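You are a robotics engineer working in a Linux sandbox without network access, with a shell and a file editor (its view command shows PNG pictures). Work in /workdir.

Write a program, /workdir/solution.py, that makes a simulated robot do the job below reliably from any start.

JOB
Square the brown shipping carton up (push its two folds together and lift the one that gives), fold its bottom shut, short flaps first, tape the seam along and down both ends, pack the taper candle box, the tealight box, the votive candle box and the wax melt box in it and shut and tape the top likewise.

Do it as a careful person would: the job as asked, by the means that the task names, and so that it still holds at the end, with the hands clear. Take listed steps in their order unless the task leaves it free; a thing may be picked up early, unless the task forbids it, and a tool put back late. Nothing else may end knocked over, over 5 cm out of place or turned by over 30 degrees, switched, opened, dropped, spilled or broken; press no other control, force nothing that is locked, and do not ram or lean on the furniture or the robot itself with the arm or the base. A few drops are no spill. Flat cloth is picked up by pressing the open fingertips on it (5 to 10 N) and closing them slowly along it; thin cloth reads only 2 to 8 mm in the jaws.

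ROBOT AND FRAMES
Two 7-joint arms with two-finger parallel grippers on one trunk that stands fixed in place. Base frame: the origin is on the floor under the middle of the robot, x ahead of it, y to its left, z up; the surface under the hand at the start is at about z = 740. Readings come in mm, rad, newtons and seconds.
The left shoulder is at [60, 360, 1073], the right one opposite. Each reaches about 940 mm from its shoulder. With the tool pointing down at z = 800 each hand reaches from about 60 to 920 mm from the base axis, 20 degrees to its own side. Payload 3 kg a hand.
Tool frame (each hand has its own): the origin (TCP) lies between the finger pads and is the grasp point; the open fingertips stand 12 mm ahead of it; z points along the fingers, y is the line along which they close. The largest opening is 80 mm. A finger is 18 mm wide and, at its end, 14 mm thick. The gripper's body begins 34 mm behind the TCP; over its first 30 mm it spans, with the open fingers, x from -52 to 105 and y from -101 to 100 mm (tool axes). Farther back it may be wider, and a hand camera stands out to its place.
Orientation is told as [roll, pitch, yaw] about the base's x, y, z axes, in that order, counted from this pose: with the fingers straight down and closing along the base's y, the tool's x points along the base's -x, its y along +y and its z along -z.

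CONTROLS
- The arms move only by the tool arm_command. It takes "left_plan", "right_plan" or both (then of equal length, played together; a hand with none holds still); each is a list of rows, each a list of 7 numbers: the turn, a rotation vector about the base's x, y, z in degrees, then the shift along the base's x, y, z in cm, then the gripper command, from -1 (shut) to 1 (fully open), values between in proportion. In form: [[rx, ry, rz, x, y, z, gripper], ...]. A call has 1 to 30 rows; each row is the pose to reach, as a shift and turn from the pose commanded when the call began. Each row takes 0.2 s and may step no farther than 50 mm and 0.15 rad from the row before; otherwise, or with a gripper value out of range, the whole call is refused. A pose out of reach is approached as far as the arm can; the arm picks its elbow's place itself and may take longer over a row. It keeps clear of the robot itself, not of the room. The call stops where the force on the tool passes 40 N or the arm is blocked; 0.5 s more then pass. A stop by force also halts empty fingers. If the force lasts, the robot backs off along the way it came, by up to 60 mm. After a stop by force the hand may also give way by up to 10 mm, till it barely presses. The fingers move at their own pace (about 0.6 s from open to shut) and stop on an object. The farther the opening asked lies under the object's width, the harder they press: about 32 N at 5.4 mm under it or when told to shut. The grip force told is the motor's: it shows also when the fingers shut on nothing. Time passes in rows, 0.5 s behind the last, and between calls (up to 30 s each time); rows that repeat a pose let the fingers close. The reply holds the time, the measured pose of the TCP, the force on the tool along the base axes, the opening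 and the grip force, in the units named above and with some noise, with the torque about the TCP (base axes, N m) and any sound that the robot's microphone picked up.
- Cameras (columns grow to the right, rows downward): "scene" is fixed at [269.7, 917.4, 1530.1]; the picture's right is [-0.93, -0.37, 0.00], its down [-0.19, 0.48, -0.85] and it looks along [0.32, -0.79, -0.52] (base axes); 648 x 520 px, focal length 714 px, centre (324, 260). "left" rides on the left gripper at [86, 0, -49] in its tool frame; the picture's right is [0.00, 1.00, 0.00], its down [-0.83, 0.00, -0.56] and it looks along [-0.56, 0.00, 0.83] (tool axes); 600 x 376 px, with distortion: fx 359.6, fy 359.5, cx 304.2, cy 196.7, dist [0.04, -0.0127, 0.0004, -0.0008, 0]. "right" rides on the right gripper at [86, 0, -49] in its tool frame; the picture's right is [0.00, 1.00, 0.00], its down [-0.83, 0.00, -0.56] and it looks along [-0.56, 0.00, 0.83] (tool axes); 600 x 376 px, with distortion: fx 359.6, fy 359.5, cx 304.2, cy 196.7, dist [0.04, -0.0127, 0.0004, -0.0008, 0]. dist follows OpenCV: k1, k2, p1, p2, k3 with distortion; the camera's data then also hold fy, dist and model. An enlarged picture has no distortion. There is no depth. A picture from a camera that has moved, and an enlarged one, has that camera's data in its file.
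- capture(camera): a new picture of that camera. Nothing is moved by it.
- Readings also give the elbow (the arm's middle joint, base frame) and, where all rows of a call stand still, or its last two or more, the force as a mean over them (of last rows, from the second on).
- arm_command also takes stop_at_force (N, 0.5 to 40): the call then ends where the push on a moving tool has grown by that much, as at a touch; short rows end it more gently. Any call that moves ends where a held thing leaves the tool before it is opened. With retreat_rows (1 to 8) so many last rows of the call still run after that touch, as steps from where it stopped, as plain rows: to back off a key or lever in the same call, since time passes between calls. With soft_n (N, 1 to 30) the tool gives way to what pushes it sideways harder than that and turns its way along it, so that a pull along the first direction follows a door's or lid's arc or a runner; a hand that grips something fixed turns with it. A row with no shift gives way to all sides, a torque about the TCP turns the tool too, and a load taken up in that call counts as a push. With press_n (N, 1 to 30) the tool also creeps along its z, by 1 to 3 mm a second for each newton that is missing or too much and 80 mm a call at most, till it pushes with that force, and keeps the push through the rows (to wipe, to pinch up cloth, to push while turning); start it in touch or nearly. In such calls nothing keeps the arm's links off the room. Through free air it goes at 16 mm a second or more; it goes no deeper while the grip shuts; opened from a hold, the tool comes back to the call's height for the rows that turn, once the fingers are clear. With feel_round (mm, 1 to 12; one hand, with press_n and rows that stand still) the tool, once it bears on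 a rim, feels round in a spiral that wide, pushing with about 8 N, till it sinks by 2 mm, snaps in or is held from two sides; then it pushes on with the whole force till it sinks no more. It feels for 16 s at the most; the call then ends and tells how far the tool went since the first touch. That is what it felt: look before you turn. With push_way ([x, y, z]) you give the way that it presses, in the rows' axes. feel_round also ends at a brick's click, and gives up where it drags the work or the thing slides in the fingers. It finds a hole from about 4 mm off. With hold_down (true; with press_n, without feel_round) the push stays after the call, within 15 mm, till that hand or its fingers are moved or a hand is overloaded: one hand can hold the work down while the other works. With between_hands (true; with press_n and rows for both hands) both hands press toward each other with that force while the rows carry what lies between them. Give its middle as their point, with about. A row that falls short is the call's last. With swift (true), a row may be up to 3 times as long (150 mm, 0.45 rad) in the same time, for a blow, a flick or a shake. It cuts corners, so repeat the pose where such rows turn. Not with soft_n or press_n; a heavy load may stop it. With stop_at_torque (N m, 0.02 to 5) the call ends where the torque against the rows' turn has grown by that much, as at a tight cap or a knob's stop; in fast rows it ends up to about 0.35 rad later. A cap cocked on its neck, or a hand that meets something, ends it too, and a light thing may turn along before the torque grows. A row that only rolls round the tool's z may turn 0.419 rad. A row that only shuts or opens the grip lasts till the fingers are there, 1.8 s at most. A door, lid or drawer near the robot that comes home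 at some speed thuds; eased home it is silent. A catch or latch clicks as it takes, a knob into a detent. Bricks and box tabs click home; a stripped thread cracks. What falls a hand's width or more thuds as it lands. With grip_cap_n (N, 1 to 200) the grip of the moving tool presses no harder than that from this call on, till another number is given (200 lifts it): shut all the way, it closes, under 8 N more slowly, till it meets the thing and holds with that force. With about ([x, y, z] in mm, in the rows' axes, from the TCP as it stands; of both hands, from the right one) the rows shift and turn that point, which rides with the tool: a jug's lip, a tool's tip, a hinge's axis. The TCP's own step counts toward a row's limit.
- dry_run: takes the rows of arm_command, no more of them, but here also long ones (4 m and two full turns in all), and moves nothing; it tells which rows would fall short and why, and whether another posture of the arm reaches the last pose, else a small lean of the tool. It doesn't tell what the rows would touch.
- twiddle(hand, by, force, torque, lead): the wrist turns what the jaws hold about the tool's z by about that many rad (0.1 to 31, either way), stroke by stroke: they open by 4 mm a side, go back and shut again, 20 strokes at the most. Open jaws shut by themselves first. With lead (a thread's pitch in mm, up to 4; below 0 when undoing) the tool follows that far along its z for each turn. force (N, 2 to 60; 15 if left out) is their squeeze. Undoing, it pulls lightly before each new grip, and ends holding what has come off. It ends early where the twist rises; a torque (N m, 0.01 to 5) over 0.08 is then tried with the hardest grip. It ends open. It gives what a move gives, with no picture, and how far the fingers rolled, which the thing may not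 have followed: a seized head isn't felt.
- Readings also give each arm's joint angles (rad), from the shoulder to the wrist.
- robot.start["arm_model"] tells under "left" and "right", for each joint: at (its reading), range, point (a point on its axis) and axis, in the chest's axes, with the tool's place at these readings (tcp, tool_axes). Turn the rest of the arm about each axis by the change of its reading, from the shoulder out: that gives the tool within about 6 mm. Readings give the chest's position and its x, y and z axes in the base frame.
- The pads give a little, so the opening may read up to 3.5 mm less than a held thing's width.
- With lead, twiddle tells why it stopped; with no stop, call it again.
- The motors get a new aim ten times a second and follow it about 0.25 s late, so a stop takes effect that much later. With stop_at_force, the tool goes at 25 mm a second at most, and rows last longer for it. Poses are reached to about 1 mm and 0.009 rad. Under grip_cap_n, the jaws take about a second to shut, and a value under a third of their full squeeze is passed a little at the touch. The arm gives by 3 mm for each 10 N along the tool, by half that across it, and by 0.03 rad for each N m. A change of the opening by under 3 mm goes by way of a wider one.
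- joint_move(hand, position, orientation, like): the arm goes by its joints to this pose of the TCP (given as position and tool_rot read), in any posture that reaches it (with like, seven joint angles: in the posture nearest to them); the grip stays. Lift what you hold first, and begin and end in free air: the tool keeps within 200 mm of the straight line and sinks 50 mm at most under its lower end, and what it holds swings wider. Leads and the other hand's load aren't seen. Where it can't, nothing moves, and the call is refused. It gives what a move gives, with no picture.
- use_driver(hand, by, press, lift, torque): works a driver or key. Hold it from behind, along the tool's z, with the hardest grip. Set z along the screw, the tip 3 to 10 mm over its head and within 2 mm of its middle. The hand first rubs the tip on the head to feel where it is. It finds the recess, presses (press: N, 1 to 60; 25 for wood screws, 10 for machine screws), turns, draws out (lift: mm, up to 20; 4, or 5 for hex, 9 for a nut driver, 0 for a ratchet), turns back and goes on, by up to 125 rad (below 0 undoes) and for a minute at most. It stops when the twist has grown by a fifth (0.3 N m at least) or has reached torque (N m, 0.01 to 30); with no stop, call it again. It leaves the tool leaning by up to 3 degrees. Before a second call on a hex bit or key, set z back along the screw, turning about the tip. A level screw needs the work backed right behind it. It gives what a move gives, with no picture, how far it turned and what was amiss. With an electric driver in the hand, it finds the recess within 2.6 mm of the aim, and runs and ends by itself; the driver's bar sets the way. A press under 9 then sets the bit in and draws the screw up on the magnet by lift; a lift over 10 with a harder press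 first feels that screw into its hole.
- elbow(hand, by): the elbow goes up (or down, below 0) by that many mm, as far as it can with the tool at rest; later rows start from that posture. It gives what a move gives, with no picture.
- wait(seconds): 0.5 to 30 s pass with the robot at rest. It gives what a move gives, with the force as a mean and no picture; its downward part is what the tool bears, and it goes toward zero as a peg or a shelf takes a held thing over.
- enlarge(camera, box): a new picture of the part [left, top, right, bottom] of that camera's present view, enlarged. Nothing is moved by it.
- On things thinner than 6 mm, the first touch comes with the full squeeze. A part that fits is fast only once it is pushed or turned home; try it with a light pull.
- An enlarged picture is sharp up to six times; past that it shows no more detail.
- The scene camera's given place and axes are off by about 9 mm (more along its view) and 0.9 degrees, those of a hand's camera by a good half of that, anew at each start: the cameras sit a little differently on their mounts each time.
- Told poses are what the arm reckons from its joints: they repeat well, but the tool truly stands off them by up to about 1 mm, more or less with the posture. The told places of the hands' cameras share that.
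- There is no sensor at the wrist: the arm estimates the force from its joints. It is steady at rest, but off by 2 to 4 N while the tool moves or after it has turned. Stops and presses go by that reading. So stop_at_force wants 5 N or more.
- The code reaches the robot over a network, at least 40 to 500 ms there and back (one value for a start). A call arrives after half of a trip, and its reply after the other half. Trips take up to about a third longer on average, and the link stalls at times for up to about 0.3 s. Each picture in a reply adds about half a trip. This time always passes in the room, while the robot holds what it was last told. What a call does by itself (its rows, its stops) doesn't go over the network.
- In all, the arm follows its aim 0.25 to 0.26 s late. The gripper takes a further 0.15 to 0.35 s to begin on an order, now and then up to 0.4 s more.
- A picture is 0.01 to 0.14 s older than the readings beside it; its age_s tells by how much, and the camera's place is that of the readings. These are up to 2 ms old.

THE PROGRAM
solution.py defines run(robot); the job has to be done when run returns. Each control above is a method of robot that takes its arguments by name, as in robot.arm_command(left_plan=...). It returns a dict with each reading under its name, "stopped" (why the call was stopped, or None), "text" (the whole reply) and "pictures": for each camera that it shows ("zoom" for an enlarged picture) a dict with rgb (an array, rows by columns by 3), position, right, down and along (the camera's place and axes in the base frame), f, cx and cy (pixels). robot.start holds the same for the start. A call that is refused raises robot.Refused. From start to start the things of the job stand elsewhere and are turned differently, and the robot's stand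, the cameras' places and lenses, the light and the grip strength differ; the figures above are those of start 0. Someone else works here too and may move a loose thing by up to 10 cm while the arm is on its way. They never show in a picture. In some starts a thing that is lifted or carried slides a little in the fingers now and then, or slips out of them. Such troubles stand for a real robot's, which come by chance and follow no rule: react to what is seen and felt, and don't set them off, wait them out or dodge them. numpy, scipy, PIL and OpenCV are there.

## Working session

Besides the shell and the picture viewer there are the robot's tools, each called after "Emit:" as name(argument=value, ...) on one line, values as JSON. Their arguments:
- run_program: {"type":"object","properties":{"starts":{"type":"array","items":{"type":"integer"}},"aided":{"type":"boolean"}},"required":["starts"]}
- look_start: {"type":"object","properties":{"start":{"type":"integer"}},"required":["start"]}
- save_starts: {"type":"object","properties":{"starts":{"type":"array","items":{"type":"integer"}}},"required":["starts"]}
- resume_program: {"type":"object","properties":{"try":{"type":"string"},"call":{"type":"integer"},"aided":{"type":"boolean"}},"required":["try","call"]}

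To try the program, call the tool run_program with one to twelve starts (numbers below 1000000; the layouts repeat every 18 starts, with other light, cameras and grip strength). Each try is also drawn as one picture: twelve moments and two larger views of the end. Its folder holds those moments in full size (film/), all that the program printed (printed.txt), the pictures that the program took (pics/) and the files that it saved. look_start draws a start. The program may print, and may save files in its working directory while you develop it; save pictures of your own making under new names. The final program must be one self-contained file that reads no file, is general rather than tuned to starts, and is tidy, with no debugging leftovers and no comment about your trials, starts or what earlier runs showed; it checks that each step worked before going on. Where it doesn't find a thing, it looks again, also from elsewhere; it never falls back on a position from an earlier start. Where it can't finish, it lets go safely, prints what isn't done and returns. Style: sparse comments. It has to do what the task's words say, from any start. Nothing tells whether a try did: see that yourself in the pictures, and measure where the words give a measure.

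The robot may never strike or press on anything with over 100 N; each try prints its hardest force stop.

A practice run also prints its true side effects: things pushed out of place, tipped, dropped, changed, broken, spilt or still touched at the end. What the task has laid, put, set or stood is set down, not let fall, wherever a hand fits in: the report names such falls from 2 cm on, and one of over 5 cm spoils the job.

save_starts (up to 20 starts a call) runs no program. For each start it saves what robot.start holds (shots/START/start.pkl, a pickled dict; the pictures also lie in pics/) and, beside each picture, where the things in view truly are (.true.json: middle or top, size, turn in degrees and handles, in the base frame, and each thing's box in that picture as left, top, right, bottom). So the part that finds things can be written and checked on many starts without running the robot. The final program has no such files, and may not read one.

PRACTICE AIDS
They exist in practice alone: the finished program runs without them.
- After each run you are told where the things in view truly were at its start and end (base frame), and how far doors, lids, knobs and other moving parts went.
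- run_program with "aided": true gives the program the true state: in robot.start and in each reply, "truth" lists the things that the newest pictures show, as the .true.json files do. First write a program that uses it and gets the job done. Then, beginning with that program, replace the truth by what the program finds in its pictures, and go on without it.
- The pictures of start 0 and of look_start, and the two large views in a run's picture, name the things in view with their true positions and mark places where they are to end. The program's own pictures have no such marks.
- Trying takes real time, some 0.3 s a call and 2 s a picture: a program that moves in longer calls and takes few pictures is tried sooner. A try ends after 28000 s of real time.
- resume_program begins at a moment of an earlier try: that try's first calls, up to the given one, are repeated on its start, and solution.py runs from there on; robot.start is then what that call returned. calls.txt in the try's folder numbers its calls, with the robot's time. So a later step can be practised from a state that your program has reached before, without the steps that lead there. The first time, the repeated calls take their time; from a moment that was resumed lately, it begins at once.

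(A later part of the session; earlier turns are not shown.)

```bash
cd /workdir && cat src/c_eyes.py
```

```text
class Eyes:
    """Finds the things with the hand cameras and keeps where each was last seen."""

    SURVEY = [{L: (vec(760, 230, TABLE), 50, 20, 400), R: (vec(620, -380, TABLE), -60, 25, 420)},
              {L: (vec(620, 180, TABLE), -20, 34, 520), R: (vec(720, -280, TABLE), 5, 30, 500)},
              {L: (vec(600, 50, TABLE), -90, 42, 500), R: (vec(560, -50, TABLE), 90, 42, 500)},
              {L: (vec(520, 130, TABLE), -170, 25, 480), R: (vec(520, -220, TABLE), 170, 25, 480)}]
    FLAP_STAGES = [(0, 0, 0, 0), (0, 61, 0, 61), (0, 75, 42, 75), (42, 85, 42, 85), (90, 90, 90, 90)]

    def __init__(self, robot, arms):
        self.robot, self.arms = robot, arms
        self.mounts = {h: np.zeros(6) for h in (L, R)}
        self.places, self.sizes = {}, {**BOXES, GUN: GUN_BULK}
        self.carton_model, self.carton, self.rim = FLAT_CARTON, None, None
        self.views, self.seen_at = [], None
        self.handled = set()
        self.edge = None

    def look(self, *hands, shrink=1):
        self.arms.wait()
        return [View(self.arms.note(self.robot.capture(camera=h))['pictures'][h], self.mounts[h], self.arms.width(h), shrink)
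                for h in hands]

    def viewpoint(self, h, target, bearing, slope, distance):
        """An easy pose from which the camera looks at a target, as nearly along the bearing as may be."""
        def pose(turn, nearer):
            Q = rot(Z, bearing + turn) @ rot(Y, 34 - slope + nearer) @ DOWN
            return target - Q @ (distance * vec(-0.56, 0, 0.83) + vec(86, 0, -49)), Q

        def cost(change):
            p, Q = pose(*change)
            wrist = p - 200 * Q[:, 2]
            folded = (330 if h == L else 470) - np.linalg.norm((p - SHOULDER[h])[:2])
            excess = vec(3 * stretch(h, (p, Q)) + 30, 2 * (30 - self.arms.wrist_room(h, (p, Q))), folded,
                         self.arms.wall + 150 - min(p[1], wrist[1]), 290 - min(p[0], wrist[0]))
            return abs(change[0]) + 3 * abs(change[1]) + np.maximum(excess, 0).sum()
        return self.arms.drawn_in(h, pose(*min(itertools.product(range(-180, 180, 10), (0, 10, 20, -10, -20)), key=cost)))

    def look_at(self, sights, height=1080):
        self.arms.travel({h: self.viewpoint(h, *sight) for h, sight in sights.items()}, height)
        return self.look(*sights)

    def survey(self):
        """Finds everything from several sides, and with that how the cameras really sit on the hands."""
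        views = [view for sights in self.SURVEY for view in self.look_at(sights, 1040)]
        states = FLAT_CARTON.search([vec(530, 60, yaw, 2, 0, 0, 0, 0) for yaw in range(-180, 180, 5)], views[2:], 240, 12, 6)
        self.carton = max((FLAT_CARTON.refine(state, views, (8, 6, 4, 4)) for state in states),
                          key=lambda state: FLAT_CARTON.merit(state, views, 4))
        for name in COLOURS:
            self.locate(name, views, 5)
        sightings = [(FLAT_CARTON, self.carton, views)] + [(self.model(name), state, views) for name, state in self.places.items()]
        adjust(sightings, (12, 10, 8, 8, 6, 6, 5, 4, 4, 3, 3, 2, 2, 1.5, 1.2, 1.2), list(self.mounts.values()))
        if FLAT_CARTON.support(self.carton, views).mean() < 0.3:
            raise Failed('the flat carton was not found')
        self.places.clear()
        for name in COLOURS:
            self.locate(name, views)

        def line_support(start, tangent):
            points = start + np.outer(np.arange(0, 1100, 14), tangent)
            middle = at_height(self.carton, TABLE) + heading(self.carton[2]) * 85
            points = points[clearance(points, middle, self.carton[2], (410, 273, 7)) > 5]
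            return sum(((view.match(points, tangent, 2)[2] - 0.35) * view.shows(view.project(points))).sum() for view in views)
        self.edge = max(range(200, 560, 2), key=lambda x: line_support(vec(x, -520, TABLE), Y))
        self.arms.wall = max(range(-750, -440, 2), key=lambda y: line_support(vec(self.edge, y, TABLE), X))

    # Boxes and gun

    def model(self, name):
        return LYING_GUN if name == GUN else box_model(self.sizes[name])

    def locate(self, name, views, blur=1.5):
        """Takes a box's or the gun's place on the table from pictures, if they show it well."""
        spots = []
        for p in np.concatenate([view.blobs(COLOURS[name], TABLE + 35) for view in views]):
            if 200 < p[0] < 1100 and abs(p[1]) < 750 and all(np.linalg.norm(p - q) > 40 for q in spots):
                spots.append(p)
        if name == GUN:
            kinds = [(GUN_BULK, LYING_GUN, [heading(a) * 25 + Z * 54 for a in range(0, 360, 90)])]
        else:
            length, width, height = BOXES[name]
            ends = np.array(list(itertools.product((-0.44, 0.44), (-0.3, 0.3), [1])))
            on_side = ((length, height, width), ends) if width < height + 10 else ((height, length, width), ends[:, [1, 0, 2]])
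            kinds = [(size, box_model(size), size * spots)
                     for size, spots in (((length, width, height), ends), on_side, ((height, width, length), ends))]
        found, masks = [], [view.coloured(COLOURS[name]) for view in views]
        for size, model, painted in kinds if name in self.handled else kinds[:1]:
            for spot in spots:
                turned = [vec(*spot[:2], yaw) for yaw in range(-180, 180 if name == GUN else 0, 9)]
                for state in model.search(turned, views, 49, 7, 2):
                    state = model.refine(state, views, np.maximum((6, 4, 3, 2, 1.5, 1.5), blur))
                    support = model.support(state, views, blur)
                    paint = at_height(state, TABLE) + painted @ rot(Z, state[2]).T
                    right, shown = np.hstack([view.read(mask, view.project(paint)) for view, mask in zip(views, masks)])
                    if len(support) > 30 and support.mean() > 0.62 and right[shown].sum() > 0.4 * shown.sum():
                        found.append((support.mean(), state, size))
        if found:
            _, self.places[name], self.sizes[name] = max(found, key=lambda f: f[0])
        return bool(found)

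    def find(self, name, h, height):
        """A close look at a thing, then wider ones until it is found."""
        sights = [sights[h] for sights in self.SURVEY] + [(vec(650, 480 * SIDE[h], TABLE), 0, 30, 520)]
        if name in self.places:
            place = at_height(self.places[name], TABLE + 30)
            bearing = azimuth(place - SHOULDER[h]) + 30
            sights = [(place, bearing, 34, 340), (place, bearing - 70, 30, 450)] + sights
        for sight in sights:
            if self.locate(name, self.look_at({h: sight}, height)):
                return self.places[name]
        raise Failed(f'the {name} was not found')

    def fit_fallen_gun(self, views, spot):
        """Seeks the red handle in the space round a spot, then turns the rest of the gun about it."""
        corner, pace = at_height(spot - 328, TABLE), 8
        grid = corner + pace * np.moveaxis(np.indices((83, 83, 42)), 0, -1)
        seen = np.array([view.read(view.coloured('red'), view.project(grid)) for view in views])
        redness = (seen[:, 0] & seen[:, 1]).sum(0) / (seen[:, 1].sum(0) + 1.)
        for name in self.places.keys() & BOXES:
            redness *= clearance(grid, self.places[name], self.places[name][2], self.sizes[name]) > 15
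        butts = grid.reshape(-1, 3)[np.argsort(-redness, None)[:1500]]
        slants = list(itertools.product(range(-180, 180, 8), range(-80, 81, 8)))
        ways = np.array([heading(yaw) * cos(pitch) - Z * sin(pitch) for yaw, pitch in slants])

        def red_at(*distances):
            return sum(map_coordinates(redness, (butts - corner + ways[:, None] * d).T / pace, order=0) for d in distances)

        score, states = red_at(0, 20, 40, 60, 80, 100) - red_at(-35, 125), []
        for _ in range(12):
            i, j = np.unravel_index(score.argmax(), score.shape)
            score[np.ix_(np.linalg.norm(butts - butts[i], axis=1) < 55, ways @ ways[j] > 0.8)] = -1
            yaw, pitch = slants[j]
            rolled = [vec(0, 0, yaw, 0, pitch, roll) for roll in range(-180, 180, 15)]
            for state in rolled:
                state[[0, 1, 3]] = butts[i] - gun_axes(state) @ GUN_BUTT
            resting = [vec(*(butts[i] + heading(yaw) * 165)[:2], yaw + turn, TABLE + z, *slant)
                       for turn in range(-24, 25, 8) for z, *slant in GUN_RESTS]
            states += FALLEN_GUN.search(rolled + resting, views, 63, 9, 2)
        for count, blurs in ((24, (8, 8, 6, 5)), (4, (4, 3, 2, 1.5, 1.5))):
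            states = sorted((FALLEN_GUN.refine(state, views, blurs) for state in states[:count]),
                            key=lambda state: (0.4 - FALLEN_GUN.support(state, views, blurs[-1], 2)).sum())
        return states[0]

    def fallen_gun(self):
        """Finds the gun however it lies."""
        self.see_carton()
        self.arms.park(R)
        for spot in self.places[GUN], (700, 100), (650, 450), (450, 250):
            spot = at_height(spot, TABLE + GUN_MIDDLE)
            for _ in range(2):
                target = np.clip(spot, (380, 0, TABLE), (950, 650, 1000))
                sights = [(target, azimuth(target - SHOULDER[L]) + turn, 25, 400) for turn in (45, -45)]
                views = self.views + [self.look_at({L: sight})[0] for sight in sights]
                state = self.fit_fallen_gun(views, spot)
                support = FALLEN_GUN.support(state, views)
                former, spot = spot, gun_point(state, -45 * X)
                if len(support) < 60 or support.mean() < 0.35 or spot[2] < TABLE + 15:
                    break
                if support.mean() > 0.47 and np.linalg.norm(spot - former) < 120:
                    self.places[GUN] = state[:3]
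                    return state
        raise Failed('the tape gun was not found')

    def held_gun(self):
        """How the gun lies in the left hand, off its place in a true grip, from the rims of its roll."""
        view, = self.look(L, shrink=3)
        p, Q = self.arms.pose(L)
        view.place, view.axes = GUN_TOOL @ Q.T @ (view.place - p) + GUN_GRIP, GUN_TOOL @ Q.T @ view.axes
        swung = [vec(0, 0, 0, z + slide, -0.77 * z, 0) for z in range(-18, 19, 6) for slide in range(-24, 13, 4)]
        guesses = [np.zeros(6), *HELD_GUN.search(swung, [view], 24, 2, 6)]
        for _ in range(3):
            states = [HELD_GUN.refine(guess, [view], (5, 4, 3, 3, 2, 2, 1.5, 1.5, 1, 1)) for guess in guesses]
            state = max(states + guesses, key=lambda state: HELD_GUN.merit(state, [view], 1))
            guesses = [state] + [state * (1, 0, 0, 1, 1, 0) + vec(1, 0, 0, 2, -2, 0) * by for by in range(-2, 3)]
        support = HELD_GUN.support(state, [view])
        if len(support) < 40 or support.mean() < 0.6:
            raise Failed('the tape gun is not in the hand')
        return state

    # Carton

    def expect(self, rim, centre, yaw):
        self.rim, self.carton = rim, vec(*centre[:2], yaw, 90, 0, 0, 0, 0)

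    def fit_carton(self, rim, wide):
        """The merit, model, state and rim of the best fit to the last views."""
        (x, y, yaw), views = self.carton[:3], self.views
        yaws = yaw + np.arange(-180 if wide else -30, 180 if wide else 31, 5)
        if rim:
            shapes = [(90, *bends) for bends in self.FLAP_STAGES] + [(skew, 0, 0, 0, 0) for skew in (62, 71, 80, 100, 109, 118)]
            kinds = [(STANDING_CARTON[rim], shapes)]
            yaws = range(-65, 115, 5) if wide else yaws
        else:
            kinds = [(FLAT_CARTON, [(2, 0, 0, 0, 0)]), (LYING_CARTON, [(skew, 0, 0, 0, 0) for skew in range(10, 91, 8)])]
        found = []
        for model, shapes in kinds:
            guesses = [vec(x, y, yaw, *shape) for yaw in yaws for shape in shapes]
            for state in model.search(guesses, views, 200 if wide else 50, 10, 4):
                state = model.refine(state, views, (8, 6, 5, 4, 3, 3))
                if model is not LYING_CARTON or state[3] > 6:
                    found.append((model.merit(state, views, 3, 3), model, state))
        _, model, state = max(found, key=lambda f: f[0])
        if rim:
            for flap in (4, 6, 5, 7):
                bent = [np.r_[state[:flap], bend, state[flap + 1:]] for bend in (state[flap], *range(-30, 91, 5))]
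                state = max(bent, key=lambda s: (model.support(s, views, 3, 4, flap) - 0.4).sum() - abs(s[flap] - state[flap]) / 10)
        state = model.refine(state, views, (3, 3, 2, 2, 1.5, 1.2))
        # Shut and bottom up, the carton has much the same outline as open and upright: the tape tells which it is.
        return model.merit(state, views, 2, 3) + 40 * (rim == UPENDED and self.tape_on_top(state, rim)), model, state, rim

    def see_carton(self, *other_rims):
        """The carton's middle, its long direction, its skew and its upper flaps' bends."""
        for turn, slope, distance in ((0, 38, 480), (-35, 30, 520), (25, 40, 520)):
            if self.seen_at == self.arms.last['clock']:
                break
            target = at_height(self.carton, TABLE + (self.rim - 40 if self.rim else 85 * sin(self.carton[3])))
            if not self.rim:
                target += heading(self.carton[2]) * 85 * cos(self.carton[3])
            self.views = self.look_at({L: (target, turn - 35, slope, distance), R: (target, turn + 145, slope, distance)})
            self.arms.relax(L, R)
            for wide in (False, True):
                merit, *fit = max((self.fit_carton(rim, wide) for rim in {self.rim, *other_rims}), key=lambda fit: fit[0])
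                if merit > (45 if wide else 70):
                    self.carton_model, self.carton, self.rim = fit
                    self.seen_at = self.arms.last['clock']
                    self.follow_things()
                    break
        if self.seen_at != self.arms.last['clock']:
            raise Failed('the carton was not found')
        return at_height(self.carton, TABLE), heading(self.carton[2]), self.carton[3], self.carton[4:].copy()

    def follow_things(self):
        for name, place in list(self.places.items()):
            if self.model(name).merit(place, self.views, 1.5, 2) < 10:
                self.locate(name, self.views)

    def stands(self, wanted, former):
        """Whether the carton has been turned from one posture to the other."""
        self.see_carton(wanted, former)
        return self.rim == wanted

    def in_carton(self, name):
        centre, s = at_height(self.carton, TABLE + 40), heading(self.carton[2])
        for bearing in (90, 0):
            view, = self.look_at({R: (centre, self.carton[2] + bearing, 5, 330)}, TABLE + 250)
            if any(clearance(p, centre, azimuth(s), (LONG, SHORT, 99)) < 0 for p in view.blobs(COLOURS[name], centre[2])):
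                self.places.pop(name, None)
                return True
        return False

    def confirm(self, *hands, name=None):
        """A last look before touching the carton or a named thing, in case it was moved meanwhile."""
        views = self.look(*hands, shrink=2)
        model, state = (self.model(name), self.places[name]) if name else (self.carton_model, self.carton)
        nearby, rival = [model.refine(s, views, (4, 3, 2)) for s in (state, *model.search([state], views, 110, 10, 1))]
        if np.linalg.norm((nearby - state)[:2]) < 6:
            state = nearby
        here, there = [model.support(s, views, 3) for s in (state, rival)]
        elsewhere = np.linalg.norm((rival - state)[:2]) > 12 and there.sum() > here.sum()
        if len(here) > 10 and here.mean() < max(0.4, there.mean() - 0.12 if elsewhere else 0):
            raise Failed(f'the {name or "carton"} was moved')

    @staticmethod
    def tape_cover(views, points, across):
        """The share of points on the seam where a picture shows tape that differs from the card beside it."""
        covered = np.zeros(len(points), bool)
        for view in views:
            lanes = points[:, None] + np.outer((-62, -54, 54, 62, -8, -4, 0, 4, 8), across)
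            tint, inside = view.read(view.tint, view.project(lanes))
            middle = np.median(tint[:, 4:], 1)
            unlike = np.min([np.linalg.norm(middle - tint[:, side].mean(1), axis=1) for side in ([0, 1], [2, 3])], 0)
            covered |= inside.all(1) & (unlike > 0.13)
        return covered.mean()

    def tape_on_top(self, carton, rim):
        seam = at_height(carton, TABLE + rim + 2) + np.outer(np.arange(-110, 111, 5), heading(carton[2]))
        return self.tape_cover(self.views, seam, heading(carton[2] + 90)) > 0.85
```

```bash
cd /workdir && cat src/c_fit.py; cat dev/cast.py; cat dev/load.py
```

```text
class View:
    """A hand camera's picture without distortion, with maps of its edges in twelve directions."""

    WAYS = 12

    def __init__(self, picture, mount, opening=80., shrink=1):
        self.mount = mount
        self.place = np.array(picture['position'], float)
        self.axes = np.column_stack([picture[key] for key in ('right', 'down', 'along')])
        self.focal, self.centre = vec(picture['f'], picture.get('fy', picture['f'])), vec(picture['cx'], picture['cy'])
        lens = np.diag([*self.focal, 1.])
        lens[:2, 2] = self.centre
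        self.rgb = cv2.undistort(np.maximum(picture['rgb'], 1).astype(np.uint8), lens, vec(*picture.get('dist', [0] * 5)))
        if shrink > 1:
            self.rgb = cv2.resize(self.rgb, None, fx=1 / shrink, fy=1 / shrink, interpolation=cv2.INTER_AREA)
            self.focal, self.centre = self.focal / shrink, (self.centre + 0.5) / shrink - 0.5
        rows, columns = np.indices(self.rgb.shape[:2])
        aside = np.abs(columns - self.centre[0]) / self.focal[0]
        fingers = (rows > self.centre[1] + 0.27 * self.focal[1]) & (aside > opening / 216 - 0.07) & (aside < opening / 160 + 0.35)
        self.clear = cv2.erode(self.rgb.any(2).astype(np.uint8), np.ones((9, 9)), borderValue=0).astype(bool) & ~fingers

        r, g, b = cv2.split(np.log(cv2.GaussianBlur(self.rgb.astype(np.float32), (0, 0), 1) + 8))
        self.tint = np.dstack([r - g, g - b])

        r, g, b = cv2.split(np.log(cv2.GaussianBlur(self.rgb.astype(np.float32), (0, 0), 0.7) + 25))
        layers = cv2.merge([(r + g + b) / 3, r - g, (g - b) * 0.7])
        layers -= 0.8 * cv2.GaussianBlur(layers, (0, 0), 3)
        slopes = [cv2.Scharr(layers, -1, *order) for order in ((1, 0), (0, 1))]
        grid = np.dstack(np.mgrid[-6:7, -6:7][::-1])
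        strength = []
        for way in np.arange(self.WAYS) * 180 / self.WAYS:
            along, across = heading(way)[:2], heading(way + 90)[:2]
            line = np.exp(-(grid @ along) ** 2 / 18 - (grid @ across) ** 2 / 0.4)
            slope = cv2.filter2D(cv2.addWeighted(slopes[0], across[0], slopes[1], across[1], 0), -1, line / line.sum())
            strength.append(np.linalg.norm(slope, axis=2))
        strength = np.array(strength)
        strength = np.maximum(strength - 0.8 * np.roll(strength, self.WAYS // 2, 0), 0) / max(3 * np.median(strength[::3]), 0.1)
        self.strength = strength
        near = np.array([cv2.GaussianBlur(cv2.dilate(self.belief(s), np.ones((11, 11))), (0, 0), 3) for s in strength])
        self.near = near - 0.6 * near.mean(0) - 0.15

    @staticmethod
    def belief(strength):
        return strength ** 2 / (1 + strength ** 2)

    def eye(self):
        return self.place + self.axes @ self.mount[:3]

    def true_axes(self):
        return self.axes @ cv2.Rodrigues(np.radians(self.mount[3:]))[0]

    def project(self, points):
        d = (points - self.eye()) @ self.true_axes()
        return self.centre + self.focal * d[..., :2] / np.maximum(d[..., 2:], 1e-3)

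    def on_level(self, pixels, z):
        rays = np.c_[(pixels - self.centre) / self.focal, np.ones(len(pixels))] @ self.true_axes().T
        return self.eye() + rays * (z - self.eye()[2]) / np.minimum(rays[:, 2:], -1e-3)

    def shows(self, pixels):
        return self.read(self.clear, pixels)[0]

    def coloured(self, colour):
        a, b = cv2.split(self.tint)
        return {'red': (a > 0.28) & (b < 0.45 * a), 'blue': (a < -0.12) & (b < -0.14),
                'green': (a < -0.15) & (b > 0.05), 'yellow': (b > 0.8) & (a < 0.24 * b) & (a > 0)}[colour]

    def blobs(self, colour, z):
        """Where patches of a colour would lie if they were at that height."""
        mask = cv2.morphologyEx(self.coloured(colour).astype(np.uint8), cv2.MORPH_CLOSE, np.ones((5, 5)))
        _, _, stats, middles = cv2.connectedComponentsWithStats(mask)
        return self.on_level(middles[1:][stats[1:, cv2.CC_STAT_AREA] > 120], z)

    def read(self, maps, pixels, *layer):
        column, row = [np.clip(pixels[..., i] + 0.5, 0, self.clear.shape[1 - i] - 1).astype(int) for i in (0, 1)]
        return maps[(*layer, row, column)], self.clear[row, column]

    def directions(self, points, tangents):
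        along = self.project(points + tangents) - self.project(points)
        angle = np.arctan2(along[:, 1], along[:, 0])
        return np.rint(angle / np.pi * self.WAYS).astype(int) % self.WAYS, np.c_[-np.sin(angle), np.cos(angle)]

    def match(self, points, tangents, blur, contrast=1.):
        """For each point of a model's edge: its normal, the likeliest edge pixel on it and that pixel's weight."""
        pixels = self.project(points)
        way, normal = self.directions(points, tangents)
        offsets = np.arange(-np.ceil(2.5 * blur) - 1, np.ceil(2.5 * blur) + 2)
        line = pixels[:, None] + offsets[:, None] * normal[:, None]
        profile = map_coordinates(self.strength, [way[:, None] + 0 * offsets, line[..., 1], line[..., 0]], order=1)
        before, here, after = profile[:, :-2], profile[:, 1:-1], profile[:, 2:]
        offset = offsets[1:-1] + (after - before) / np.maximum(2 * (2 * here - before - after), 1e-6)
        weight = ((here > before) & (here >= after)) * self.belief(here / contrast) * np.exp(-(offset / blur) ** 2 / 2)
        best = np.arange(len(points)), (weight * here ** 0.2).argmax(1)
        return normal, pixels + normal * np.clip(offset[best], -99, 99)[:, None], weight[best]


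def block(size, pace=12.):
    """A block's half size and its edges as rows of point, tangent and the two faces' normals."""
    half, axes, rows = np.array(size) / 2, np.eye(3), []
    for i, j, k in ((0, 1, 2), (1, 2, 0), (2, 0, 1)):
        count = int(size[i] / pace)
        for a, b, t in itertools.product((-1, 1), (-1, 1), (np.arange(count) - (count - 1) / 2) * pace):
            rows.append([axes[i] * t + (axes[j] * a + axes[k] * b) * half, axes[i], axes[j] * a, axes[k] * b])
    return half, np.array(rows)


def ring(radius, pace=7., face=Z):
    """One rim of a cylinder, in the form of a block."""
    angles = np.linspace(0, 360, int(2 * np.pi * radius / pace), endpoint=False)
    return np.zeros(3), np.array([[heading(a) * radius, heading(a + 90), face, face] for a in angles])


def sheet(corners, core, pace=7.):
    """A sheet's core and the outline of its underside, in the form of a block."""
    sides = itertools.pairwise(at_height(corner, 0) for corner in corners + corners[:1])
    return vec(*core) / 2, np.array([[point, unit(b - a), -Z, -Z] for a, b in sides for point in steps([a, b], pace)])


def cylinder(radius, height, pace=7.):
    """A cylinder's core and both its rims, in the form of a block."""
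    rows = [[point + up * height / 2, tangent, unit(point), up] for point, tangent, _, _ in ring(radius, pace)[1] for up in (Z, -Z)]
    return vec(0.68 * radius, 0.68 * radius, height / 2 - 1), np.array(rows)


class Model:
    """Rigid parts, and a function that places them for a state [x, y, yaw, ...]."""

    def __init__(self, parts, placing, give):
        self.halves = np.array([half for half, _ in parts])
        self.rows = np.concatenate([rows for _, rows in parts])
        self.owner = np.concatenate([[i] * len(rows) for i, (_, rows) in enumerate(parts)]).astype(int)
        self.placing = placing
        self.give = vec(*give)

    def points(self, state, which):
        origins, turns = self.placing(state)
        return origins[self.owner[which]] + np.einsum('nij,nj->ni', turns[self.owner[which]], self.rows[which, 0])

    def visible(self, state, view):
        """Indices, places and tangents of the edge points that face the camera and aren't hidden or joined."""
        origins, turns = self.placing(state)
        points, tangents, a, b = np.einsum('nij,nkj->kni', turns[self.owner], self.rows)
        points = points + origins[self.owner]
        sight = view.eye() - points
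        which = np.flatnonzero(np.maximum((sight * a).sum(1), (sight * b).sum(1)) > 0)

        def local(p):
            return (p - origins[:, None]) @ turns

        halves = self.halves[:, None]
        for out, back in ((a, b), (b, a)):
            which = which[~(np.abs(local((points + 1.2 * out - 0.7 * back)[which])) < halves).all(2).any(0)]
        start = local((points + 0.2 * (a + b))[which])
        way = local(view.eye()[None]) - start + 1e-9
        enter, leave = (-np.sign(way) * halves - start) / way, (np.sign(way) * halves - start) / way
        which = which[~(np.maximum(enter.max(2), 0) < leave.min(2)).any(0)]
        return which, points[which], tangents[which]

    def matches(self, state, view, blur, contrast=1.):
        which, points, tangents = self.visible(state, view)
        shown = view.shows(view.project(points))
        return which[shown], *view.match(points[shown], tangents[shown], blur, contrast)

    def support(self, state, views, blur=1.5, contrast=1., part=None):
        """How well each visible edge point is borne out by the pictures, from 0 to 1."""
        matches = [self.matches(state, view, blur, contrast) for view in views]
        return np.concatenate([weight if part is None else weight[self.owner[which] == part] for which, _, _, weight in matches])

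    def merit(self, *arguments):
        return (self.support(*arguments) - 0.3).sum()

    def search(self, states, views, reach, pace, count):
        """The best few of some states, each slid over the table."""
        line = np.arange(-(reach // pace), reach // pace + 1) * pace
        shifts = np.array(list(itertools.product(line, line, [0.])))
        found = []
        for state in states:
            score = np.zeros(len(shifts))
            for view in views:
                _, points, tangents = self.visible(state, view)
                stride = 1 + len(points) // 90
                points, tangents = points[::stride], tangents[::stride]
                value, inside = view.read(view.near, view.project(points + shifts[:, None]), view.directions(points, tangents)[0])
                score += (value * inside).sum(1) * stride
            found.append((score.max(), np.r_[state[:2] + shifts[score.argmax(), :2], state[2:]]))
        best = []
        for _, state in sorted(found, key=lambda f: -f[0]):
            if all(np.abs(state - other).max() > 11 for other in best):
                best.append(state)
        return best[:count]

    def refine(self, state, views, blurs=(6, 4, 3, 2, 1.5, 1.2)):
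        state = state.copy()
        adjust([(self, state, views)], blurs)
        return state


MOUNT_GIVE = vec(4, 4, 10, 0.4, 0.4, 0.4)


def adjust(sightings, blurs, mounts=()):
    """Fits the states of (model, state, views), and the cameras' mount errors if given, in place."""
    unknowns = [*mounts, *(state for _, state, _ in sightings)]
    gives = np.concatenate([MOUNT_GIVE] * len(mounts) + [model.give for model, _, _ in sightings])
    first = np.cumsum([0] + [len(u) for u in unknowns])
    for blur in blurs:
        normal, pull = np.eye(len(gives)), np.zeros(len(gives))
        pull[:6 * len(mounts)] = -np.ravel(mounts) / gives[:6 * len(mounts)]
        for model, state, views in sightings:
            for view in views:
                which, across, found, weight = model.matches(state, view, blur)

                def misses():
                    return ((found - view.project(model.points(state, which))) * across).sum(1)

                miss, slopes = misses(), np.zeros((len(gives), len(which)))
                for values, start in zip(unknowns, first):
                    if len(which) and (values is state or values is view.mount):
                        for i in np.flatnonzero(gives[start:start + len(values)]):
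                            values[i] += 0.01
                            slopes[start + i] = (miss - misses()) * 100 * gives[start + i]
                            values[i] -= 0.01
                normal += slopes * weight / (2 * blur) ** 2 @ slopes.T
                pull += slopes * weight / (2 * blur) ** 2 @ miss
        change = np.linalg.solve(normal, pull) * gives
        for values, start in zip(unknowns, first):
            values += change[start:start + len(values)]


def carton_model(rim=None, skew_give=10):
    """Lying, or standing with its upper hinges at rim. State: x, y, yaw, skew and the four upper flaps' bends."""
    lengths, heights = vec(LONG, SHORT, LONG, SHORT) - BOARD, vec(LONG_HIGH, SHORT_HIGH, LONG_HIGH, SHORT_HIGH)
    parts = [block((length, BOARD, height)) for length, height in zip(lengths, heights)]
    parts += [block((length - 5, BOARD, FLAP)) for length in lengths] * 2

    def placing(state):
        along = np.array([X, heading(state[3]), -X, -heading(state[3])])
        inward = along[:, [1, 0, 2]] * (-1, 1, 0)
        middles = np.roll(along * lengths[:, None], 1, 0) / 2 - inward * BOARD / 2
        bends = np.r_[np.zeros(4), state[4:], np.full(4, 90 if rim == UPRIGHT else 180)][:, None]
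        along, up = np.tile(along, (3, 1)), Z * cos(bends) + np.tile(inward, (3, 1)) * sin(bends)
        origins = np.tile(middles, (3, 1)) + Z * np.r_[0 * heights, heights, -heights][:, None] / 2
        origins[4:] += up[4:] * FLAP / 2
        turn = rot(Z, state[2])
        if rim:
            origins += Z * (rim - LONG_HIGH / 2)
        else:
            origins, turn = origins - middles[0] + Y * BOARD / 2, turn @ rot(X, 90)
        return at_height(state, TABLE) + origins @ turn.T, turn @ np.stack([along, np.cross(up, along), up], 2)

    return Model(parts, placing, (30, 30, 10, skew_give) + (10 if rim else 0,) * 4)


def rigid_model(parts, origins):
    """State: x, y, yaw of a thing on the table."""
    def placing(state):
        turn = rot(Z, state[2])
        return at_height(state, TABLE) + np.array(origins) @ turn.T, np.array([turn] * len(parts))
    return Model(parts, placing, (30, 30, 20))


@functools.cache
def box_model(size):
    return rigid_model([block(size, 7)], [(0, 0, size[2] / 2)])


def gun_axes(state):
    return rot(Z, state[2]) @ rot(Y, state[4]) @ rot(X, state[5])


def gun_point(state, point=(0, 0, 0)):
    return state[[0, 1, 3]] + np.array(point) @ gun_axes(state).T


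def on_edge(gun):
    return abs(gun_axes(gun)[2, 1]) > 0.88


def free_model(parts, origins, give):
    """State: x, y, yaw, z, pitch, roll."""
    return Model(parts, lambda state: (gun_point(state, origins), np.array([gun_axes(state)] * len(parts))), give)


FLAT_CARTON, LYING_CARTON = carton_model(skew_give=0), carton_model()
STANDING_CARTON = {rim: carton_model(rim) for rim in (UPRIGHT, UPENDED)}
LYING_GUN = rigid_model([ring(54), ring(38), ring(12.5), block((128, 20, 29), 7)],
                        [(0, 0, 53), (0, 0, 53), (103.5, -59.5, 55), (-123.5, -26.5, 29)])
FALLEN_GUN = free_model([cylinder(54, 48), ring(38), ring(38, face=-Z), cylinder(12.5, 52), block((128, 20, 29), 7),
                         sheet([(-55, -25), (80, -40), (122, -50), (129, -41), (50, 30), (-55, 30)], (100, 58, 1))],
                        [(0, 0, 0), (0, 0, 24), (0, 0, -24), (103.5, -59.5, 0), (-123.5, -26.5, 0), (-20, -16, -29)],
                        (30, 30, 20, 30, 20, 20))
HELD_GUN = free_model([ring(radius, 2) for radius in (54, 38, 36, 14)], np.outer((24, 24, 25, 28.5), Z), (9, 9, 0, 9, 9, 3))
exec(open('/workdir/dev/load.py').read())
from multiprocessing import Pool
T={}
for d in glob.glob('/workdir/shots/*'):
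    for f in glob.glob(d+'/**/*.true.json',recursive=True):
        j=json.load(open(f)); j=j if isinstance(j,list) else j.get('things',j.get('truth'))
        for t in j:
            if t['name'] in BOXES: T.setdefault(int(d.split('/')[-1])%18,{})[t['name']]=t
def one(d):
    n=int(d.split('start')[-1]); out=[]
    for h in (L,R):
        fs=sorted(glob.glob(f'{d}/pics/*{h}.png'))[1:5]
        V=[View(pic(f),np.zeros(6)) for f in fs]
        med=[np.median(v.tint[v.clear],0) for v in V]; px={}
        for name,t in T[n%18].items():
            c=np.array(t['centre'])+(np.array(list(itertools.product((-.5,.5),repeat=3)))*BOXES[name])@rot(Z,t['yaw']).T
            for v in V:
                p=v.project(c)
                if v.shows(p).all():
                    m=cv2.fillConvexPoly(np.zeros(v.clear.shape,np.uint8),cv2.convexHull(p.astype(np.int32)),1)>0
                    px.setdefault(name,[]).append(v.tint[m])
        out.append(dict(n=n,h=h,med=np.array(med),px=px,all=np.concatenate([v.tint[v.clear][::40] for v in V])))
    return out
ds={d.split('start')[-1]:d for d in sorted(glob.glob('/workdir/runs/06[1-8]_*')+glob.glob('/workdir/runs/07[56]_*')) if int(d.split('start')[-1])>=100 or '062' in d}
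with Pool() as p: r=sum(p.map(one,list(ds.values())),[])
pickle.dump(r,open('/workdir/dev/cast.pkl','wb')); print(len(r))
import sys,json,glob,pickle,re
from PIL import Image
exec(''.join(open(f'/workdir/src/{n}.py').read() for n in ('a_base','b_arms','c_fit','c_eyes','d_job')))
np.set_printoptions(precision=1,suppress=True,linewidth=200)
def pic(f):
    d=json.load(open(f[:-4]+'.json')); d['rgb']=np.array(Image.open(f).convert('RGB')); return d
```

```bash
cd /workdir && cat src/a_base.py src/b_arms.py
```

```text
"""Squares a flat carton, folds and tapes its bottom, packs four boxes, folds and tapes its top."""
import contextlib
import functools
import heapq
import itertools

import cv2
import numpy as np
from scipy.ndimage import map_coordinates
from scipy.spatial.transform import Rotation

L, R = 'left', 'right'
X, Y, Z = np.eye(3)
DOWN = np.diag([-1., 1., -1.])
SHOULDER = {L: np.array([60., 360., 1073.]), R: np.array([60., -360., 1073.])}
SIDE = {L: 1, R: -1}
TABLE = 740.

# Carton, mm: spans between the middles of the boards, wall heights, flap length, board thickness.
LONG, SHORT, LONG_HIGH, SHORT_HIGH, FLAP, BOARD = 243.5, 173.5, 101., 93., 86., 3.5
# Height of the upper long flaps' hinges with the carton on its shut bottom, and on its open top flaps.
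UPRIGHT, UPENDED = 102.7, 187.
BOXES = {'taper candle box': (170, 48, 26), 'tealight box': (122, 42, 35),
         'votive candle box': (96, 50, 42), 'wax melt box': (84, 52, 28)}

# Tape gun lying on its side, from the middle of its roll: x toward the nose, y toward the blade, z up.
GUN = 'tape gun'
GUN_GRIP = np.array([-74.5, -26.5, 0.])
GUN_ROLLER = np.array([104.5, -59.5, 0.])
GUN_BUTT = np.array([-169., -26.5, 0.])
GUN_MIDDLE, GUN_BULK = 29., (240, 150, 58)
GUN_SAG = 27.5
# Height of that middle, pitch and roll of the gun on either side and on either edge.
GUN_RESTS = (29, 0, 0), (29, 0, 180), (59, -7, 90), (54, -21, -90)
COLOURS = {**dict(zip(BOXES, ('red', 'blue', 'green', 'yellow'))), GUN: 'red'}


class Failed(Exception):
    """A step could not be done."""


class OutOfReach(Failed):
    """A thing can't be got at as things stand."""


def vec(*values):
    return np.array(values, float)


def unit(v):
    return np.asarray(v, float) / np.linalg.norm(v)


def sin(degrees):
    return np.sin(np.radians(degrees))


def cos(degrees):
    return np.cos(np.radians(degrees))


def wrap(degrees, period=360.):
    return (degrees + period / 2) % period - period / 2


def ramp(x, low, high):
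    return float(np.clip((x - low) / (high - low), 0, 1))


def rot(axis, degrees):
    return cv2.Rodrigues(unit(axis) * np.radians(degrees))[0]


def heading(degrees):
    return vec(cos(degrees), sin(degrees), 0)


def azimuth(v):
    return np.degrees(np.arctan2(v[1], v[0]))


def at_height(p, z):
    return vec(p[0], p[1], z)


def frame(z, x):
    z = unit(z)
    x = unit(x - z * (x @ z))
    return np.column_stack([x, np.cross(z, x), z])


GUN_TOOL = frame(vec(sin(GUN_SAG), 0, -cos(GUN_SAG)), X)


def leaning(toward, degrees, camera):
    """Fingers down, the wrist leaning toward one side, the camera on another."""
    return frame(-Z * cos(degrees) - toward * sin(degrees), camera)


def tip_at(point, Q, x=0., y=0.):
    """The pose that puts the spot (x, y) of the fingertips' plane on a point."""
    return point - Q @ vec(x, y, 12), Q


def turn_between(Qa, Qb):
    return Rotation.from_matrix(Qb @ Qa.T).as_rotvec()


def blend(a, b, t):
    return a[0] + (b[0] - a[0]) * t, Rotation.from_rotvec(turn_between(a[1], b[1]) * t).as_matrix() @ a[1]


def shifted(pose, by):
    return pose[0] + by, pose[1]


def steps(points, sizes):
    """Points along a polyline of parameters, no farther apart than sizes; without the first."""
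    points = np.array(points, float)
    out = []
        count = max(1, int(np.ceil(np.max(np.abs(b - a) / sizes))))
        out += list(np.linspace(a, b, count + 1)[1:])
    return out


def rectangle(centre, yaw, x_range, y_range):
    e, n = heading(yaw)[:2], heading(yaw + 90)[:2]
    return np.array([centre[:2] + e * x_range[i] + n * y_range[j] for i, j in ((0, 0), (1, 0), (1, 1), (0, 1))])


def footprint(place, size):
    return rectangle(place, place[2], *[(-side / 2, side / 2) for side in size[:2]])


def gap(a, b):
    """Clearance of two rectangles along their sides' normals; negative where they overlap."""
    axes = np.array([unit(r[i] - r[0]) for r in (a, b) for i in (1, 3)]).T
    pa, pb = a @ axes, b @ axes
    return np.maximum(pa.min(0) - pb.max(0), pb.min(0) - pa.max(0)).max()


def least_gap(shape, others):
    return min([gap(shape, other) for other in others], default=1e3)


def wrist(h, pose):
    p, Q = pose
    return p - 207 * Q[:, 2] + 88 * Q @ unit(at_height(Q.T @ (SHOULDER[h] - p), 0))


def stretch(h, pose):
    """How far the wrist would be beyond the arm's easy reach."""
    return np.linalg.norm(wrist(h, pose) - SHOULDER[h]) - 706


def forearm(h, pose):
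    """The middles of balls of 55 mm radius that cover the forearm's lower half with the elbow up."""
    back = SHOULDER[h] - wrist(h, pose)
    span, left = np.linalg.norm(back), unit(np.cross(back, Z))
    rise = np.degrees(np.arccos(min(1, (span ** 2 + 393 ** 2 - 327 ** 2) / (2 * span * 393))))
    return np.array([wrist(h, pose) + rot(left, rise) @ back * up / span + left * SIDE[h] * aside
                     for up in (0, 50, 100, 150) for aside in (0, 40, 80)])


def shortest_way(free, good, pace=10.):
    """Shifts over the table that lead through free ones to the nearest good one; empty if there is no way."""
    queue, seen = [(0., [(0., 0., 0.)])], set()
    while queue:
        length, way = heapq.heappop(queue)
        if way[-1] not in seen and free(vec(*way[-1])):
            if good(vec(*way[-1])):
                return list(np.array(way))
            for step in itertools.product((-pace, 0, pace), (-pace, 0, pace), [0]):
                heapq.heappush(queue, (length + np.linalg.norm(step), way + [tuple(vec(*step) + way[-1])]))
        seen.add(way[-1])
    return []


def clearance(points, centre, yaw, size):
    """Distances of points from a block that stands on the table."""
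    local = np.abs((points - at_height(centre, TABLE + size[2] / 2)) @ rot(Z, yaw)) - np.array(size) / 2
    return np.linalg.norm(np.maximum(local, 0), axis=-1) + np.minimum(local.max(-1), 0)


class Arms:
    """Absolute poses on top of the robot's relative rows."""

    PARK = {L: vec(480, 450, 1100), R: vec(530, -290, 1100)}

    def __init__(self, robot):
        self.robot = robot
        self.last = robot.start
        self.aim = {h: self.pose(h) for h in (L, R)}
        self.opening = {h: 0. if self.squeeze(h) > 5 else self.width(h) for h in (L, R)}
        self.wall = -np.inf

    def pose(self, h):
        turn = Rotation.from_euler('xyz', self.last[h + '_tool_rot']).as_matrix()
        return np.array(self.last[h + '_position'], float), turn @ DOWN

    def force(self, h):
        return np.array(self.last[h + '_force'], float)

    def width(self, h):
        return self.last[h + '_grip_width']

    def squeeze(self, h):
        return self.last[h + '_gripper_force']

    def note(self, reply):
        if 'left_position' in reply:
            self.last = reply
        return reply

    def wait(self, seconds=0.5):
        self.note(self.robot.wait(seconds=seconds))

    def play(self, rows, **options):
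        """Runs equally long lists of poses; False if the arms were stopped or fell short."""
        for first in range(0, len(next(iter(rows.values()))), 30):
            part = {h: poses[first:first + 30] for h, poses in rows.items()}
            plans = {h + '_plan': [np.r_[np.degrees(turn_between(self.aim[h][1], Q)), (p - self.aim[h][0]) / 10,
                                         np.clip(self.opening[h] / 40 - 1, -1, 1)].tolist() for p, Q in poses]
                     for h, poses in part.items()}
            reply = self.note(self.robot.arm_command(**plans, **options))
            arrived = not reply['stopped']
            for h, poses in part.items():
                self.aim[h] = poses[-1]
                p, Q = self.pose(h)
                slack = 3 + 0.35 * np.linalg.norm(self.force(h))
                if (reply['stopped'] or np.linalg.norm(p - poses[-1][0]) > slack
                        or np.linalg.norm(turn_between(Q, poses[-1][1])) > 0.01 * slack):
                    self.aim[h] = p, Q
                    arrived = arrived and 'out of reach' not in reply['text']
            if not arrived:
                return False
            if any(self.aim[h] is not poses[-1] for h, poses in part.items()):
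                return self.move({h: poses[first + len(part[h]) - 1:] for h, poses in rows.items()}, **options) \
                    if len(next(iter(rows.values()))) > 1 else True
        return True

    def move(self, paths, step=40., spin=7., **options):
        """Goes through a pose or a list of poses for each hand, at most step mm and spin degrees a row."""
        paths = {h: path if isinstance(path, list) else [path] for h, path in paths.items()}
        rows = {h: [] for h in paths}
        here = dict(self.aim)
        for i in range(max(map(len, paths.values()))):
            goal = {h: path[min(i, len(path) - 1)] for h, path in paths.items()}
            count = int(np.ceil(max(max(np.linalg.norm(goal[h][0] - here[h][0]) / step, 1e-6,
                                        np.degrees(np.linalg.norm(turn_between(here[h][1], goal[h][1]))) / spin)
                                    for h in paths)))
            for h in paths:
                rows[h] += [blend(here[h], goal[h], (j + 1) / count) for j in range(count)]
            here = goal
        return self.play(rows, **options)

    def go(self, paths, step=40., spin=7., **options):
        if not self.move(paths, step, spin, **options):
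            raise Failed(self.last['stopped'] or 'an arm could not reach')

    def shift(self, shifts, step=40.):
        self.go({h: shifted(self.aim[h], by) for h, by in shifts.items()}, step)

    def jaws(self, openings):
        self.opening.update(openings)
        self.play({h: [self.aim[h]] * 2 for h in openings})

    @staticmethod
    def yaw(h, pose, last_joint=-45.):
        """The turn of a tool about the vertical, in the count that suits this angle of the last joint."""
        _, _, z, w = Rotation.from_matrix(pose[1] @ DOWN).as_quat()
        middle = azimuth(pose[0] - SHOULDER[h]) + last_joint * SIDE[h]
        return middle + wrap(2 * np.degrees(np.arctan2(z, w)) - middle)

    def wrist_room(self, h, pose):
        """Roughly how many degrees the last joint has left."""
        return 164 - abs(self.yaw(h, pose) - azimuth(pose[0] - SHOULDER[h]) + 45 * SIDE[h])

    def drawn_in(self, h, pose):
        """The pose shifted until it is within reach and the wrist is well off the wall."""
        p, Q = shifted(pose, 1.1 * max(0, stretch(h, pose)) * unit(at_height(SHOULDER[h] - pose[0], 0)))
        return p + Y * max(0, self.wall + 125 - min(p[1], p[1] - 250 * Q[1, 2])), Q

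    def travel(self, goals, height, step=45., spin=8.):
        """Up to a height, across, turning the way that the wrist can, and down to the goals."""
        paths = {}
        for h, goal in goals.items():
            a, b = [(at_height(p, max(p[2], height)), Q) for p, Q in (self.aim[h], goal)]
            paths[h] = a, b, self.yaw(h, b) - self.yaw(h, a, np.degrees(self.last[h + '_joint angles'][6]))
        count = int(max(max(np.linalg.norm(b[0] - a[0]) / step, abs(turn) / spin) for a, b, turn in paths.values()) * 1.1) + 1
        for h, (a, b, turn) in paths.items():
            unturned = b[0], rot(Z, -turn) @ b[1]
            across = [(t, blend(a, unturned, t)) for t in np.linspace(0, 1, count + 1)]
            paths[h] = [(p, rot(Z, turn * t) @ Q) for t, (p, Q) in across] + [goals[h]]
        if L in paths:
            paths[L][:-1] = self.detour(paths[L][:-1], paths[R][:-1] if R in paths else [self.aim[R]])
        for h, path in paths.items():
            path[:-1] = [self.drawn_in(h, pose) for pose in path[:-1]]
        if any(self.aim[h][0][2] < height - 1 for h in paths):
            self.rise({h: path[0] for h, path in paths.items()}, step, spin)
        folded = R in paths and min(np.linalg.norm((p - SHOULDER[R])[:2]) for p, _ in paths[R]) < 495
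        size = 4 if folded else 20
        for first in range(1, count + 2, size):
            self.raise_elbows(*paths)
            if not self.move({h: path[first:first + size] for h, path in paths.items()}, step, spin):
                if self.last['stopped']:
                    raise Failed(self.last['stopped'])
                for h, path in paths.items():
                    self.by_joints(h, path[-2])
                return self.go(goals, step, spin)

    def rise(self, goals, step, spin):
        """Lifts the hands. An arm that has wound itself up goes on by its joints, if it is above all things."""
        if not self.move(goals, step, spin):
            if self.last['stopped'] or min(self.aim[h][0][2] for h in goals) < TABLE + 220:
                raise Failed(self.last['stopped'] or 'an arm could not be lifted')
            for h, goal in goals.items():
                self.by_joints(h, goal)

    @staticmethod
    def detour(left, right):
        """Bends the left hand's way outward where it would come near the right hand."""
        points, others = np.array([p for p, _ in left]), np.array([p for p, _ in right])
        for bulge in range(0, 330, 30):
            bent = points + np.outer(sin(np.linspace(0, 180, len(left))), Y * bulge)
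            apart = np.linalg.norm((bent - others)[:, :2], axis=1)
            if apart.min() >= min(320, apart[0], apart[-1]) and apart[len(left) // 3:-len(left) // 3].min(initial=320) >= 320:
                break
        return [(p, Q) for p, (_, Q) in zip(bent, left)]

    def raise_elbows(self, *hands, play=110):
        """Keeps the elbows from swinging out into the room."""
        for h in hands:
            p, Q = self.aim[h]
            sideways = unit(np.cross(Z, p - 250 * Q[:, 2] - SHOULDER[h]))
            elbow = self.last[h + '_elbow'] - SHOULDER[h]
            if abs(elbow @ sideways) > (20 if h == R and elbow[1] < -45 else play):
                self.note(self.robot.elbow(hand=h, by=200))

    def by_joints(self, h, pose):
        """Goes to a pose with the arm untwisted and its elbow up."""
        bearing = azimuth(pose[0] - SHOULDER[h])
        like = np.radians([-SIDE[h] * bearing, 0, 0, 125, 0, 55, SIDE[h] * (self.yaw(h, pose) - bearing)])
        self.note(self.robot.joint_move(hand=h, position=pose[0].tolist(), like=like.tolist(),
                                        orientation=Rotation.from_matrix(pose[1] @ DOWN).as_euler('xyz').tolist()))
        self.aim[h] = self.pose(h)

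    def park(self, *hands):
        self.travel({h: (self.PARK[h], DOWN) for h in hands}, 1080)
        self.relax(*hands)

    def relax(self, *hands, twist=0.55):
        for h in hands:
            angles = self.last[h + '_joint angles']
            if abs(angles[4]) > 0.35 or abs(angles[2]) > twist:
                self.by_joints(h, self.aim[h])

    def withdraw(self):
        """Lifts low hands straight up, one at a time."""
        for h in sorted((L, R), key=lambda h: -self.pose(h)[0][2]):
            p, Q = self.aim[h]
            if p[2] < 1020:
                self.move({h: (at_height(p, 1020), Q)}, 20)

    def grip(self, h, least, most, what):
        self.jaws({h: 0})
        if not least < self.width(h) < most:
            raise Failed(f'{what} was not gripped')

    def at_rest(self):
        self.wait()
        return {h: self.force(h) for h in (L, R)}

    def press(self, ways, newtons, limit, what=None, rest=None):
        """Creeps along each hand's way until the hands push with that force, and tells how far that was."""
        rest = rest or self.at_rest()
        gone = 0.
        while True:
            push = np.mean([(rest[h] - self.force(h)) @ way for h, way in ways.items()])
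            if push >= newtons - 0.5 or (gone >= limit and not what):
                return gone
            if gone >= limit:
                raise Failed(f'{what} could not be felt')
            step = np.clip((newtons - push) / 3.3, 0.8, 3)
            self.go({h: [shifted(self.aim[h], way * step)] * 3 for h, way in ways.items()})
            gone += step
```

```bash
cd /workdir && grep -n "def \|^class " src/d_job.py; grep -n "eyes.find\|in_carton" src/d_job.py; ls runs | tail -8; cat runs/076_start165/printed.txt; tail -40 runs/076_start165/calls.txt | cut -c1-200
```

```text
3:class Job:
10:    def __init__(self, robot):
16:    def plan(self):
30:    def let_go(self):
48:    def outline(self, name, by=0):
54:    def outlines(self, but=None):
57:    def turning_spot(self):
61:        def cost(p):
66:    def working_spot(self):
71:        def seam(p):
74:        def cost(p):
85:    def square(self):
94:        def room(offset):
100:        def stop(s, z, tilt):
103:        def hook(s, z, tilt):
107:        def folds(a, closer):
145:    def turn_lying(self):
172:    def stand_up(self):
203:    def shut(self, rim):
220:    def fold_short_flaps(self, rim):
227:        def pose(h, bend, reach):
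243:    def fold_long_flap(self, h, rim):
250:        def holder(along, up, roll):
254:        def folder(bend, reach):
259:        def fold(*arc):
278:    def gun_pose(self, hub, turn):
282:    def gun_lying(self, place, up=0.):
285:    def gun_upright(self, roller, s, lean, pry=0.):
292:    def gun_swing(self):
301:        def raised(pose):
311:    def check_gun(self):
319:    def gun_in_reach(self, place):
322:    def take_gun(self):
343:    def return_gun(self):
360:    def put_gun_back(self):
366:    def tape(self, rim):
376:        def holder(along, across, up, side, tilt):
380:        def roller(along, up, lean, pry):
383:        def roll(*way, pace=4):
420:    def taped(self, rim):
434:    def fetch_gun(self):
449:    def gun_grips(self, gun):
462:    def seize_gun(self, grip, opening):
469:    def carton_between(self, a, b, margin):
474:    def tip_gun(self, gun, grip, place):
488:    def hang_gun(self, gun, grip, place):
502:    def slide_gun(self, gun):
506:        def good(h, by):
519:    def push_gun_over(self, gun):
536:    def turn_over(self):
544:        def pose(h, out, up, roll, tilt):
549:        def both(*way, sizes=(10, 10, 6, 3)):
575:    def box_grip(self, name, place, flip, offset):
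580:    def packed_top(self, name):
584:    def packing_tilt(self, name):
588:    def blocks(self, but, ahead=False):
599:    def hand_fits(self, h, pose, opening, blocks, beyond=6, wrist_room=15):
611:    def stands_tall(self, name):
614:    def packing_grips(self, name, place, blocks):
622:    def touches(h, point):
630:    def bounds(self, name):
636:    def slide_room(self, h, name, touch, opening=10):
640:        def room(by):
646:    def slide_way(self, name, touch, opening=10):
654:        def good(by):
661:    def laying_plan(self, name, by=0, margin=5):
676:    def moving_plan(self, name):
690:    def carry(self, name, grip, way):
697:    def draw(self, h, name, touch, way):
710:    def within_reach(self, name):
723:    def gather(self):
732:    def pick_up(self, name, grip):
743:    def check_box(self):
748:    def set_down(self, pose, highest):
760:    def put_back(self):
766:    def lower_in(self, name, centre, s, along, yaw):
777:    def pack(self, name):
792:def run(robot):
324:        before, place = eyes.places.get(GUN), eyes.find(GUN, L, 1040)
713:            place = self.eyes.find(name, R, TABLE + 240)
781:        if name in eyes.handled and eyes.in_carton(name):
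788:        if not eyes.in_carton(name):
075_start162
075_start163
076_start164
076_start165
076_start166
076_start167
076_start168
076_start169
Bringing the boxes within reach: the wax melt box was not found.
Bringing the boxes within reach: the wax melt box was not found.
Bringing the boxes within reach: stopped in row 10 (right hand): the arm was blocked (forearm on something outside); the commanded pose is now the measured one.
Bringing the boxes within reach: stopped in row 10 (right hand): the arm was blocked (forearm on something outside); the commanded pose is now the measured one.
Bringing the boxes within reach: stopped in row 12 (right hand): the arm was blocked; the commanded pose is now the measured one.
Bringing the boxes within reach: the wax melt box was not found.
Not done: bringing the boxes within reach; squaring the carton; standing it bottom up; folding and taping the bottom; putting the tape gun down; turning the carton over; packing the taper candle box; packing the tealight box; packing the votive candle box; packing the wax melt box; folding and taping the top; putting the tape gun back; taking the hands away.
141 255.2 s capture
142 259.6 s arm_command
143 261.0 s elbow
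144 262.6 s arm_command
145 264.2 s arm_command
146 265.8 s arm_command
147 269.9 s arm_command
148 271.4 s arm_command
149 273.1 s arm_command
150 274.1 s arm_command
151 275.4 s wait
152 275.7 s capture
153 279.0 s arm_command
154 280.3 s wait
155 280.6 s capture
156 284.4 s arm_command
157 285.7 s wait
158 286.0 s capture
159 290.1 s arm_command
160 291.4 s wait
161 291.6 s capture
162 295.6 s arm_command
163 296.8 s wait
164 297.1 s capture
165 299.2 s elbow
166 302.4 s arm_command
167 303.7 s wait
168 303.9 s capture
169 306.1 s arm_command
170 307.6 s arm_command
171 309.2 s arm_command
172 310.8 s arm_command
173 312.4 s arm_command
174 314.0 s arm_command
175 315.6 s arm_command
176 317.1 s arm_command
177 318.4 s wait
178 318.8 s capture
179 320.8 s arm_command
180 322.4 s arm_command
```

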